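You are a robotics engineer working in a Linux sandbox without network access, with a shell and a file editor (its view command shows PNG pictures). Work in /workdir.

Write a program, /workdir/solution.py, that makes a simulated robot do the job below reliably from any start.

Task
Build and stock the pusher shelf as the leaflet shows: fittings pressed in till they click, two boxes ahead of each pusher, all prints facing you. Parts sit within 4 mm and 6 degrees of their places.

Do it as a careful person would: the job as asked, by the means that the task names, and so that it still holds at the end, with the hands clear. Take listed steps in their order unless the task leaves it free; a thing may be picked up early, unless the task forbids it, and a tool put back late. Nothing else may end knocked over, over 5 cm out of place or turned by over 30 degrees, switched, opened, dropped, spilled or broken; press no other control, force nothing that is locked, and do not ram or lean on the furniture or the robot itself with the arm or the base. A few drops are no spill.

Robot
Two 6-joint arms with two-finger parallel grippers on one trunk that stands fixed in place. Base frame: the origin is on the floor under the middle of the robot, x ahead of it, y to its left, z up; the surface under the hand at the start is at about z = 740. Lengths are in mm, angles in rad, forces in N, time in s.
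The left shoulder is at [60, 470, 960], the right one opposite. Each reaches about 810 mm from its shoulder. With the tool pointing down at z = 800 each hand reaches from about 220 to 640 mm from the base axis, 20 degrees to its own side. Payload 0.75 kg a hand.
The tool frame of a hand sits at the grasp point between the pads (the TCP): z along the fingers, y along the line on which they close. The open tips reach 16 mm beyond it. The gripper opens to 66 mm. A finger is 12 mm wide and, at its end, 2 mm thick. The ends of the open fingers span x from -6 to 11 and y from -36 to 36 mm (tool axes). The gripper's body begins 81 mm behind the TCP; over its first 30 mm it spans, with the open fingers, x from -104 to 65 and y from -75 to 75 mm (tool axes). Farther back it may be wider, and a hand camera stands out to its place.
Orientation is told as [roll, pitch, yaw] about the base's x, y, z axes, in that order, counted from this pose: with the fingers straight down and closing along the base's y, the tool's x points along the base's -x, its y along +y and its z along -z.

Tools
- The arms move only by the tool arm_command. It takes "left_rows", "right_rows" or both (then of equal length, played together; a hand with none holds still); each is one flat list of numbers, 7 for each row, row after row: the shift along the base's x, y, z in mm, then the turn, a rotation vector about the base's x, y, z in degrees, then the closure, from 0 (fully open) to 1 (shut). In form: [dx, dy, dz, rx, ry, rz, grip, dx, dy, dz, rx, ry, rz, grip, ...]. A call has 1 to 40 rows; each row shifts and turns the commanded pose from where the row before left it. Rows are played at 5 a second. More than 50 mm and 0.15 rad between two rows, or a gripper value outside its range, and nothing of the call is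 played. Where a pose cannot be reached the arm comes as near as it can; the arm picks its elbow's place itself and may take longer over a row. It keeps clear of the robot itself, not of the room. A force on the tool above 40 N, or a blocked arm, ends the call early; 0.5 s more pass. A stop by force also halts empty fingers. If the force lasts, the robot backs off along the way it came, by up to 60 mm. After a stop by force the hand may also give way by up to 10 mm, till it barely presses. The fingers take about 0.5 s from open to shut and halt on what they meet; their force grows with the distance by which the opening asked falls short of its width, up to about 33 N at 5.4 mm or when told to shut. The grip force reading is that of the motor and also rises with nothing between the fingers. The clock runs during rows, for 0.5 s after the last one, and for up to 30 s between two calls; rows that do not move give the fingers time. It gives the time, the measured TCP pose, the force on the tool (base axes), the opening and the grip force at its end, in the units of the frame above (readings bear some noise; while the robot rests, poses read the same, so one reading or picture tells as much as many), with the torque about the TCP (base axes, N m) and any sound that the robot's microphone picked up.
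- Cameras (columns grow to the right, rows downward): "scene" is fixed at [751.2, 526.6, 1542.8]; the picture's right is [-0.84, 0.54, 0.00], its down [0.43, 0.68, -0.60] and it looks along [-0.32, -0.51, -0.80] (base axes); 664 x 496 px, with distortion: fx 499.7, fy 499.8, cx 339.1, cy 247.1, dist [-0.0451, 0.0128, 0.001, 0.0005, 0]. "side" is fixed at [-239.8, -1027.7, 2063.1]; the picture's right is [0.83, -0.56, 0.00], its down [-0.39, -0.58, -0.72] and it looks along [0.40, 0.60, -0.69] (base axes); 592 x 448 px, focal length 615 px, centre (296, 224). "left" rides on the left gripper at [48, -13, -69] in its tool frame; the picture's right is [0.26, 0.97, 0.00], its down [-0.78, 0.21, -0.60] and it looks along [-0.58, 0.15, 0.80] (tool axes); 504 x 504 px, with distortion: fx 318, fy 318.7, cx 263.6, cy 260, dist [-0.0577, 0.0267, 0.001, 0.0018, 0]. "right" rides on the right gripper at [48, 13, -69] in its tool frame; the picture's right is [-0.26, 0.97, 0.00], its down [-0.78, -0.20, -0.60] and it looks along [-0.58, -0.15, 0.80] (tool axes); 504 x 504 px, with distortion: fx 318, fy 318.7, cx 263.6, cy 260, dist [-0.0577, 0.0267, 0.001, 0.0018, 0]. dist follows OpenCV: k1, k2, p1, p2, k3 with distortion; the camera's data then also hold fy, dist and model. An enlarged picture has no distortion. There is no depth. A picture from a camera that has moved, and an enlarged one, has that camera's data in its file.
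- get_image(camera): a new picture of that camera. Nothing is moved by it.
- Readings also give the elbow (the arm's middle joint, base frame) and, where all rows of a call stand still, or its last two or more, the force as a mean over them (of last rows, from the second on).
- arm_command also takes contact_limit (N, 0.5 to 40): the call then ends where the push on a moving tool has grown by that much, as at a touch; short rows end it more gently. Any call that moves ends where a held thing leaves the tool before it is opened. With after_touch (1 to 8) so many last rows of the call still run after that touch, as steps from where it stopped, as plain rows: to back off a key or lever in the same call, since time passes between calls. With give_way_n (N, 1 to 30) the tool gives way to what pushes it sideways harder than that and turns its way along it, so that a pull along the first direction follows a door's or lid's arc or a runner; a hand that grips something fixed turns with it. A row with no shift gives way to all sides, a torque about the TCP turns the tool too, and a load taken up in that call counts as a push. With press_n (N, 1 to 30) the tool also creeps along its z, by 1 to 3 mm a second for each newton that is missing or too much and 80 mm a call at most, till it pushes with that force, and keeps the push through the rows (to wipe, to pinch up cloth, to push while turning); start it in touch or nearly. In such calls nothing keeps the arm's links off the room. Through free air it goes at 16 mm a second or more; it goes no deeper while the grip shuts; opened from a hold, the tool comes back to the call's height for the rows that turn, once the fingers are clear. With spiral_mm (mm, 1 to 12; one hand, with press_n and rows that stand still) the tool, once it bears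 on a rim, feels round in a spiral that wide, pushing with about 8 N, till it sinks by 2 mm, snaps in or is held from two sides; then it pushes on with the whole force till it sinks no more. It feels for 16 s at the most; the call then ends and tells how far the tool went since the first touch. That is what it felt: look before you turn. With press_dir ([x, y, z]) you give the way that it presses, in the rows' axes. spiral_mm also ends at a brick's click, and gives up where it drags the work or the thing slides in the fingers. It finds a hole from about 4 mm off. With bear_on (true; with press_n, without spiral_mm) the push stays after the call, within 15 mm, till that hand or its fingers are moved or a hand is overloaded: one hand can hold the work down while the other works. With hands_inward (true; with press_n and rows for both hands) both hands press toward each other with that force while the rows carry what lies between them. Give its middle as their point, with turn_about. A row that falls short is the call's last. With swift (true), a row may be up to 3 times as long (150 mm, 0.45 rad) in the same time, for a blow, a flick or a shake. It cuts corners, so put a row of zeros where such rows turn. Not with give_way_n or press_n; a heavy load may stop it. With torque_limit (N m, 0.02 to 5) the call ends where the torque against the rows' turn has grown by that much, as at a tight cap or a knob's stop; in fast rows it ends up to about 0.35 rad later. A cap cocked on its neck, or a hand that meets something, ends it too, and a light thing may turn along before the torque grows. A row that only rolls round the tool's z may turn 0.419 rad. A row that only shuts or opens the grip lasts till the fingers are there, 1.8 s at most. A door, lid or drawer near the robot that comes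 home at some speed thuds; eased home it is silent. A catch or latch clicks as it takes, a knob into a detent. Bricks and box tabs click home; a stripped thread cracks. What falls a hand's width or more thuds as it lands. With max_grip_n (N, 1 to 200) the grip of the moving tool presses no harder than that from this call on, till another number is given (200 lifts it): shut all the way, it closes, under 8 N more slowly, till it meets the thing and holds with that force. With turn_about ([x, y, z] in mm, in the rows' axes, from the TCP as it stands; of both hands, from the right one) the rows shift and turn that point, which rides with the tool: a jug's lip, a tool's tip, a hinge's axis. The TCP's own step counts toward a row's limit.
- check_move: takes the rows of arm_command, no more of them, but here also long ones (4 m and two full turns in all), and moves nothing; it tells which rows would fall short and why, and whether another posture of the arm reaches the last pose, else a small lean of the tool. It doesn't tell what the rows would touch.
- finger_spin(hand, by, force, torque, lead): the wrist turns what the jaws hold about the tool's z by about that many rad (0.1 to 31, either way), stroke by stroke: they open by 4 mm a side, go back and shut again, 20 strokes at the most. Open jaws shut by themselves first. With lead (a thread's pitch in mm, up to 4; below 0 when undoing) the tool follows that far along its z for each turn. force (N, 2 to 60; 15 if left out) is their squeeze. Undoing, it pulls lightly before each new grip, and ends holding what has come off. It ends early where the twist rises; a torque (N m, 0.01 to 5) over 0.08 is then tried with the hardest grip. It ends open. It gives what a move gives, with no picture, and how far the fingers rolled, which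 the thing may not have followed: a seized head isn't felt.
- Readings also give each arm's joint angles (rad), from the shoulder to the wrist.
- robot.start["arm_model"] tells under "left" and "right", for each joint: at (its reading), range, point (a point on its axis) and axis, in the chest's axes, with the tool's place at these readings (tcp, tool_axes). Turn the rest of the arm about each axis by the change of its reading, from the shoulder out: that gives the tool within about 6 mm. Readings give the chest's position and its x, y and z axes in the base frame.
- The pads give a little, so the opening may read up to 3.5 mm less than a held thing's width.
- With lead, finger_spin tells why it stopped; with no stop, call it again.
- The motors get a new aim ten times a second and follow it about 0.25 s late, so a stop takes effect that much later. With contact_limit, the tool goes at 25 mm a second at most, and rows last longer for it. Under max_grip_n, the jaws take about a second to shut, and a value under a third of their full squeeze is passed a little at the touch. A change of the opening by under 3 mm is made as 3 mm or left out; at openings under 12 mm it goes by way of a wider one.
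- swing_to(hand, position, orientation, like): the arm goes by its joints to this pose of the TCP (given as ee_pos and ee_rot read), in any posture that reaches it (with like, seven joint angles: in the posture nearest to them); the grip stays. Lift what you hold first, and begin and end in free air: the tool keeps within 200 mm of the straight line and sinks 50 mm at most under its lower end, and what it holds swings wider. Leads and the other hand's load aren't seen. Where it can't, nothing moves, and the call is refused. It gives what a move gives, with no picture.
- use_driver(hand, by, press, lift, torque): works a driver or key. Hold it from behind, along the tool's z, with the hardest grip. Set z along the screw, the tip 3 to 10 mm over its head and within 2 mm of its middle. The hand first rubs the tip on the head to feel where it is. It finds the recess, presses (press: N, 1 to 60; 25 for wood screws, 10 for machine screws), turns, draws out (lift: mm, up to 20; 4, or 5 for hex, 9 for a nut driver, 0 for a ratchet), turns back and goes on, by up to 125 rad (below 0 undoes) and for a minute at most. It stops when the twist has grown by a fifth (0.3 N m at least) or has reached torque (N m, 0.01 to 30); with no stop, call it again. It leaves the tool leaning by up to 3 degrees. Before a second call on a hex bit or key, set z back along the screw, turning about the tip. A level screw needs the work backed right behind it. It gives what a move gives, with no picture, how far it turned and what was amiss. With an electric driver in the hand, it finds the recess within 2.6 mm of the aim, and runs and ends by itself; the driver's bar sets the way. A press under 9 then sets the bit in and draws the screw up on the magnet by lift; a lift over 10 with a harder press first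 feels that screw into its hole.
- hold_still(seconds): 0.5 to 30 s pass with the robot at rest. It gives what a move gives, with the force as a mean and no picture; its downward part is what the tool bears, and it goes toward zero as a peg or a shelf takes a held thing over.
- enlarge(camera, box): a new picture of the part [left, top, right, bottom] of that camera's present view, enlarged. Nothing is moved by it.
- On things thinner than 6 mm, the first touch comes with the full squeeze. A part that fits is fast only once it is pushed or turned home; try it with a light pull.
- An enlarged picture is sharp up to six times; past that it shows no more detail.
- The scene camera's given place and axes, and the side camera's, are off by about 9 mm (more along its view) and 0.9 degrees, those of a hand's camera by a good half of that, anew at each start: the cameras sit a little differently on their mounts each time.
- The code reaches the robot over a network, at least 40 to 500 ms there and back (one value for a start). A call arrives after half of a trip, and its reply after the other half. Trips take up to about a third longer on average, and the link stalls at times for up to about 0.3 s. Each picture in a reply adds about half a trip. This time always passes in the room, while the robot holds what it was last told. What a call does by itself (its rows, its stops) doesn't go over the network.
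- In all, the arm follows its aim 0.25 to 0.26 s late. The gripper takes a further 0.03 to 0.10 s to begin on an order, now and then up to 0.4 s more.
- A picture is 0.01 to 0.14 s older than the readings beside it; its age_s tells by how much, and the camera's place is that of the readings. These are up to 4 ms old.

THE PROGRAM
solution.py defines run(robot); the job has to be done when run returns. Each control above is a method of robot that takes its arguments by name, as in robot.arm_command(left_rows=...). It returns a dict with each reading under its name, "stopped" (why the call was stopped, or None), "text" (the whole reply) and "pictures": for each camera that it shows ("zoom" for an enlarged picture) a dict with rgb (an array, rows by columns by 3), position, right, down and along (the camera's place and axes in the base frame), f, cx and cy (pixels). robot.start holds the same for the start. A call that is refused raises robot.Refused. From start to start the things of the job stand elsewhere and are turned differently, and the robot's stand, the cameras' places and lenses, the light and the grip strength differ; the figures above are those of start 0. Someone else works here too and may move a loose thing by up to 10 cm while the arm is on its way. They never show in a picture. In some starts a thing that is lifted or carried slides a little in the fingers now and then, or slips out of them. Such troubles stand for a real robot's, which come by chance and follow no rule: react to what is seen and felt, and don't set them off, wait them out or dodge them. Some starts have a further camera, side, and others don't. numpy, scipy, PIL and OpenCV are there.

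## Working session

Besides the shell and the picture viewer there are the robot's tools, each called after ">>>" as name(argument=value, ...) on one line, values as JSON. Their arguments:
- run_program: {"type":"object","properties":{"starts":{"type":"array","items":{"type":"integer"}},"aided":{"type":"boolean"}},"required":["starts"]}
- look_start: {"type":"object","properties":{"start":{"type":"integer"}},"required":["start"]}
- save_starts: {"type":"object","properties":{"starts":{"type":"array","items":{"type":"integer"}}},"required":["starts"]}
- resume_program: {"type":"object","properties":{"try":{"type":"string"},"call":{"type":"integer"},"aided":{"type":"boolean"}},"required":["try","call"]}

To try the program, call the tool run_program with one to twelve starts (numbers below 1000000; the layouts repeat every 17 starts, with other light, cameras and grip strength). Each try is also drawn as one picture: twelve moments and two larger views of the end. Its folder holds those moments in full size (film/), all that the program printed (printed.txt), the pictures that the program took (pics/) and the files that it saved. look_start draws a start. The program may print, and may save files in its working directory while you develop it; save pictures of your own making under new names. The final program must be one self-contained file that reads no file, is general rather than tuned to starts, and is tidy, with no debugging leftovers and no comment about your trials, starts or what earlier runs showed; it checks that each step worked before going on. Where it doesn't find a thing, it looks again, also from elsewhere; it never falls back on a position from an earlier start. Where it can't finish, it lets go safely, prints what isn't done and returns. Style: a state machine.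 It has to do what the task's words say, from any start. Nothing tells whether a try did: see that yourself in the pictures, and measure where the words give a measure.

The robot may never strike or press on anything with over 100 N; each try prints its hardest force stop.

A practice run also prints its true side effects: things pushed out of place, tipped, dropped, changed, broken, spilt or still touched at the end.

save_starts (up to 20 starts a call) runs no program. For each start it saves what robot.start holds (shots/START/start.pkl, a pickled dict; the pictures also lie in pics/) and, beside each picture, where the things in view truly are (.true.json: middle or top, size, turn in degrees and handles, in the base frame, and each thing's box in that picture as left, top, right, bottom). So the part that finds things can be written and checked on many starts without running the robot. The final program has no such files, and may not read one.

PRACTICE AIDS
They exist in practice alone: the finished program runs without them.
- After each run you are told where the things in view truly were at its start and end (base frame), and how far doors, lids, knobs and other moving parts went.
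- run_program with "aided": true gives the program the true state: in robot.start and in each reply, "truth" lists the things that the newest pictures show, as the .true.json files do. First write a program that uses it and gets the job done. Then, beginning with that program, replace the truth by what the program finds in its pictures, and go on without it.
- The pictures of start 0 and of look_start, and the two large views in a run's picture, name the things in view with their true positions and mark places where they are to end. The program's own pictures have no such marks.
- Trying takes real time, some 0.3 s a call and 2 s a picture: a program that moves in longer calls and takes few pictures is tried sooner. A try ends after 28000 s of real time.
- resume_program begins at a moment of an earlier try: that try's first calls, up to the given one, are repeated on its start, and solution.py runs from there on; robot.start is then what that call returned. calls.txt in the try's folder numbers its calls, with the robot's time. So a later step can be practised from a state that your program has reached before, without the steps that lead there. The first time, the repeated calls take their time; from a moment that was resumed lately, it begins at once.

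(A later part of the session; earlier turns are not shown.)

```bash
cd /workdir && sed -n 300,600p src/g_job.py
```

```text
        self.move(taker, solve_joints(taker.side, goal(65)))
        self.eyes.confirm([self.eyes.look(taker), self.eyes.look(giver)], thing, afresh=True)
        taker.go_straight(goal(28))
        self.eyes.confirm([self.eyes.look(taker), self.eyes.look(giver)], thing)
        taker.home_in(goal(22), tolerance=1.5, tries=2)
        taker.go_straight(goal(0), 10.0)
        taker.home_in(goal(0), tolerance=1.2, tries=2)
        taker.take(thing, taking.grip)
        self.plan = self.plan._replace(legs=[taking, *rest])
        giver.let_go(16)
        giver.go_straight(giver.tool @ shift(z=-giving.grip.opening - 25))
        return self.next_leg()

    def set_down(self):
        """Puts the held thing on a free place, or back into the stand."""
        world, thing, (side, _, target) = self.world, self.plan.thing, self.plan.legs[0]
        arm = self.arms[side]
        slot = invert(world.stand.pose) @ target if thing.shape.hull.at(target).gap(world.stand.hull, 1) < 0 else None

        def goal(height):
            return shift(z=height) @ (target if slot is None else world.stand.pose @ slot) @ invert(arm.load.pose)

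        self.hover(arm, goal(0), (40, 70, 100))
        if slot is not None:
            views = [self.eyes.look(arm)]
            self.eyes.measure(views, self.eyes.landmarks(views, world.stand), NEAR)
        arm.go_straight(goal(15))
        arm.home_in(goal(14), tolerance=2.5 if slot is None else 1.0)
        arm.go_straight(goal(-1), 6.0, free=False)
        if (arm.tool - goal(0))[Z, 3] > 5:
            arm.touch_down()
        if (arm.tool - goal(0))[Z, 3] > (12 if slot is None else 8) and self.retries < 5:
            raise Trouble(f"the {thing.kind} does not get down")
        arm.ease()
        arm.let_go(12)
        thing.pose, thing.moves = shift(*(thing.pose - target)[:2, 3]) @ target, thing.moves + 1
        if slot is not None:
            thing.put_on(world.stand, slot)
        arm.rise(75)
        self.eyes.confirm([self.eyes.look(arm)], thing, afresh=True)
        return self.choose

    # -- states: building a part in

    def post(self, arm, thing, poses):
        """Puts an arm's camera where it sees, past the other arm, the foot of a thing that is about to take these poses."""
        world, other = self.world, self.arms[OTHER[arm.side]]
        corners = thing.shape.hull[:1].at(poses[-1]).corners()[0]
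        points = corners[corners[:, Z].argsort()[:4]] + [0, 0, 14]
        tools = poses[[0, -1]] @ invert(thing.pose) @ other.tool
        bodies = join([arm_blocks(other.side, joints, other.width) for joints in solve_joints(other.side, tools)])
        arm.open_to(FULL_OPENING)
        outlook = OUTLOOKS.get(thing.kind, (-60, 35, 300)) if arm is self.helper else (35, 40, 290)
        outlook += world.random.uniform((-15, -3, -30), (15, 12, 30)) * (self.retries > 0)
        face = poses[-1, :3, thing.shape.hull.halves[-1].argmin()]
        joints = world.viewpoint(arm, points.mean(0), *outlook, points=points, face=face, also=bodies)
        if joints is None:
            raise Trouble(f"the place of the {thing.kind} cannot be watched")
        self.move(arm, joints)

    def watch(self, thing):
        middle = (thing.middle + thing.pose[:3, 3]) / 2
        return [self.eyes.look(arm, None if arm.load else middle) for arm in (self.builder, self.helper)]

    def sight(self, thing):
        """Measures a thing against the deck with both cameras; gives its pose in the deck's frame."""
        self.eyes.confirm(self.watch(thing), self.world.deck, thing)
        return self.world.on_deck(thing)

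    def line_up(self, thing, pose, tolerance):
        """Brings the held thing to a pose over the deck, by sight, till looking again changes little."""
        arm, world = self.builder, self.world

        def is_near(first, second):
            return abs(difference(first, second) * [1, 1, 0.5, 40, 40, 70]).max() < tolerance

        def approach():
            goal = world.deck.pose @ pose @ invert(arm.load.pose)
            gap = difference(arm.tool, goal)
            if norm(gap[:3]) > 6 or norm(gap[3:5]) > 1.2 * DEG:
                arm.go_straight(shift(z=1) @ goal, 12.0)
            arm.home_in(goal, arm.load.pose[:3, 3], 0.9 * tolerance, 6, 0.4)

        approach()
        for _ in range(3):
            expected, seen = world.on_deck(thing), self.sight(thing)
            if not is_near(seen, pose):
                approach()
            if is_near(seen, pose) or is_near(seen, expected):
                break

    def insert(self):
        """Brings the part over its seat, where the helper watches it; the clear fence shows only lower down."""
        thing, arm, deck = self.plan.thing, self.builder, self.world.deck
        ways = deck.pose @ self.way_in()
        self.hover(arm, ways[0] @ invert(arm.load.pose), (0, 25, 50, 80))
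        self.post(self.helper, thing, ways)
        self.eyes.confirm(self.watch(thing), deck, *[thing] * (thing.kind != "fence"), afresh=True)
        self.presses = 0
        return self.stock if thing.kind in BOX_LOOKS else self.fit_in

    def way_in(self):
        return way_in(self.plan.step) @ invert(self.plan.step.seat) @ self.plan.legs[0].target

    def fit_in(self):
        """Lowers a fitting into its pocket and presses it.

        If it stays on the rim, the hand feels for the way in, or lines it up anew, a little toward its lower end.
        """
        thing, step, target, arm, deck = self.plan.thing, self.plan.step, self.plan.legs[0].target, self.builder, self.world.deck
        _, low, home = self.way_in()
        clicks, depth = self.link.clicks, (home - low)[:3, 3]
        half = thing.shape.length * thing.shape.hull.halves[0] * (thing.kind != "flag")
        for attempt in range(4):
            if attempt % 2 and thing.kind not in ("fence", "strip"):
                arm.feel_in(10)
            else:
                if attempt:
                    arm.rise(max((low - self.world.on_deck(thing))[Z, 3], 0) + 3)
                self.line_up(thing, low, 0.9)
                arm.go_straight(shift(*deck.pose[:3, :3] @ depth) @ arm.tool, 3.0, free=False)
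            arm.press(PRESS_HELD[thing.kind], arm.load.pose[:3, 3])
            arm.ease()
            if self.link.clicks > clicks:
                self.release(target)
                return self.step_done
            seen = self.sight(thing)
            ends = apply(seen, [-half, half])
            heights = ends[:, Z] - step.seat[Z, 3]
            if (heights.mean() if thing.kind == "track" else heights.max()) < ENTERED[thing.kind] and norm((seen - target)[:2, 3]) < 4.5:
                self.release(between(seen, target, 2)[1])
                return self.press_home if thing.kind in CLICKING else self.check
            if np.ptp(heights) > 2:
                low = shift(*1.5 * unit(ends[heights.argmin()] - ends[heights.argmax()])[:2]) @ low
        raise Trouble(f"the {step.name} does not go in")

    def release(self, seat):
        """Lets go of a fitting and draws back; the leaning strip is first nudged upright, so that it drops home."""
        thing, arm, deck = self.plan.thing, self.builder, self.world.deck
        arm.let_go(5)
        thing.put_on(deck, seat)
        if thing.kind == "strip":
            arm.go_straight(shift(*3 * deck.pose[:3, Y]) @ arm.tool, 4.0, free=False)
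        arm.go_straight(arm.tool @ shift(z=-25), 10.0)
        arm.rise(40)

    def stock(self):
        """Pushes the pusher back with the box, and lowers the box behind the fence; if it lands on a divider, tries beside."""
        thing, arm, world = self.plan.thing, self.builder, self.world
        high, back, down = self.way_in()
        ahead = [box for box in world.built if box.kind == thing.kind]

        def reaches(pose):
            arm.go_straight(world.deck.pose @ pose @ invert(arm.load.pose), 6.0, free=False)
            return world.on_deck(thing)[Z, 3] < pose[Z, 3] + 6

        self.line_up(thing, high, 2.0)
        if world.on_deck(thing)[Z, 3] > high[Z, 3] + 8 or not reaches(back):
            raise Trouble(f"the {self.plan.step.name} stands on something")
        for box in ahead:
            box.put_on(world.deck, shift(y=33) @ self.plan.step.seat)
        for aside in shift(x=np.array([0, 2.5, -2.5, 0])):
            self.line_up(thing, aside @ back, 1.5)
            if reaches(aside @ shift(z=-20) @ back) and reaches(aside @ down):
                arm.let_go(16)
                thing.put_on(world.deck, self.plan.step.seat)
                for box in ahead:
                    box.put_on(world.deck, shift(y=28) @ self.plan.step.seat)
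                arm.rise(45)
                return self.press_home if ahead else self.check
            arm.rise(max(back[Z, 3] - world.on_deck(thing)[Z, 3], 1))
        raise Trouble(f"the {self.plan.step.name} does not go down")

    def press_home(self):
        """Presses a part down with the shut fingertips, on its higher side, and draws it toward its seat."""
        thing, target, arm, deck = self.plan.thing, self.plan.legs[0].target, self.builder, self.world.deck
        self.presses += 1
        top = 10 if thing.kind == "track" else thing.shape.hull.corners()[..., Z].max()
        halves = thing.shape.hull.halves[0, :2]
        along, most = np.eye(3)[halves.argmax()], min(0.4 * halves.max(), 28)
        asides = (np.clip(400 * thing.seat[Z, :3] @ along, -most, most), 0, most, -most)
        grips = (self.world.touch(BUILDER, thing, aside * along + [0, 0, top]) for aside in asides)
        grip = next((grip for grip in grips if grip.merit > UNFIT / 2), None)
        if grip is None:
            raise Trouble(f"the {thing.kind} cannot be reached to press it")
        self.hover(arm, thing.pose @ grip.pose, (35, 60, 90))
        arm.open_to(0)
        arm.go_straight(shift(z=16) @ thing.pose @ grip.pose, 12.0)
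        if norm(arm.home_in(shift(z=15) @ thing.pose @ grip.pose, tolerance=1.5, tries=3)[:2]) > 4:
            raise Trouble(f"the fingertips do not get over the {thing.kind}")
        clicks = self.link.clicks
        arm.go_straight(thing.pose @ grip.pose, 5.0, free=False)
        astray = (apply(deck.pose @ target @ grip.pose, TIP) - apply(thing.pose @ grip.pose, TIP))[:2]
        if norm(astray) > 3:
            arm.push(4)
            arm.haul(shift(*astray) @ arm.tool)
        arm.press(PRESS_FREE[thing.kind])
        arm.ease()
        arm.rise(60)
        thing.put_on(deck, between(thing.seat, target, 2)[1])
        return self.step_done if self.link.clicks > clicks else self.check

    def check(self):
        """Looks at a part that was let go without a click: it is in its seat, is pressed again or is taken up anew."""
        thing, target = self.plan.thing, self.plan.legs[0].target
        for arm in (self.builder, self.helper):
            self.post(arm, thing, thing.pose[None])
        error = abs(difference(target, self.sight(thing)))
        off, askew = error[:2].max(), norm(error[3:]) / DEG - self.presses
        if thing.kind in BOX_LOOKS:
            is_home = off < 6 and error[Z] < 2 and askew < 3
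        elif thing.kind in CLICKING:
            is_home = off < 3.8 and error[Z] < 0.7 and askew < 3 and self.presses > 1
        else:
            is_home = off < 3.8 and error[Z] < 2.5 and askew < 5.5
        if is_home:
            return self.step_done
        if off < 9 and askew < 20 and self.presses < 3:
            return self.press_home
        if self.retries < 2:
            self.retries += 1
            thing.put_on(self.world.deck, between(thing.seat, target, 2)[1])
            return self.check
        print(f"The {self.plan.step.name} is not in its seat.")
        self.troubles += 1
        thing.base = None
        return self.choose

    def step_done(self):
        if self.plan.thing.kind in CLICKING:
            self.plan.thing.put_on(self.world.deck, self.plan.legs[0].target)
        self.todo.remove(self.plan.step)
        self.world.setbacks = 0
        print(f"The {self.plan.step.name} is in.")
        return self.choose

    # -- states: after a trouble, and at the end

    def forget(self, thing):
        """Strikes a part whose place is in doubt off the list; the search begins where it was last."""
        self.focus = self.lost[thing.kind] = thing.middle[:2]
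        thing.moves += thing.base is self.world.stand
        if thing is not self.world.deck and (thing.base is not self.world.stand or thing.moves > 1):
            self.world.things.remove(thing)

    def recover(self):
        """Draws the hands back.  A held part is tried again, and then put down; one left at its seat is checked."""
        world = self.world
        for arm in self.arms.values():
            if not arm.holding:
                arm.let_go(10)
        for arm in sorted(self.arms.values(), key=lambda arm: arm.holding):
            near = join([thing.hull for thing in world.things if world.holders.get(thing) is not arm]) + TABLE_TOP
            if arm.blocks().gap(near, 25) < 25:
                arm.back_off()
        if world.stand is None:
            return self.calibrate if self.troubles < 6 else self.report
        for thing, arm in world.holders.items():
            self.retries += 1
            if self.retries > 3 or self.troubles >= self.TROUBLES:
                self.plan = world.plan_put_down(arm)
            return self.review if self.retries == 2 else self.next_leg()
        if self.plan:
            thing, step = self.plan.thing, self.plan.step
            if step and len(self.plan.legs) == 1 and norm((world.on_deck(thing) - step.seat)[:3, 3]) < 40 and self.retries < 5:
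                self.retries += 1
                thing.put_on(world.deck, between(world.on_deck(thing), self.plan.legs[0].target, 2)[1])
                return self.check
            self.forget(thing)
        self.plan = None
        return self.search if self.troubles < self.TROUBLES else self.park

    def review(self):
        """While one hand holds a part, the other looks whether the deck has been moved."""
        world, holder = self.world, self.arms[self.plan.legs[0].side]
        self.send_home(holder)
        self.eyes.audit(self.tour(self.varied(CLOSE_VIEWS), world.deck.pose[:2, 3]))
        if self.plan.step and not world.deck_is_placed():
            self.plan = world.plan_put_down(holder)
        return self.next_leg()

    def give_up(self):
        """Lowers what is still held till it rests on something, and lets go."""
        for thing, arm in self.world.holders.items():
            arm.send([(0, 0, -10, 0, 0, 0)] * int((thing.hull.corners()[..., Z].min() - TABLE) / 10 + 2), contact_limit=6)
            arm.let_go(12)
            arm.back_off()
        return self.report

    def park(self):
        for arm in self.arms.values():
            self.send_home(arm)
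        return self.report

    def report(self):
        print("Not done: " + ", ".join(step.name for step in self.todo) if self.todo else "The shelf is built and stocked.")
        return None


def run(robot):
    Job(robot).run()
```

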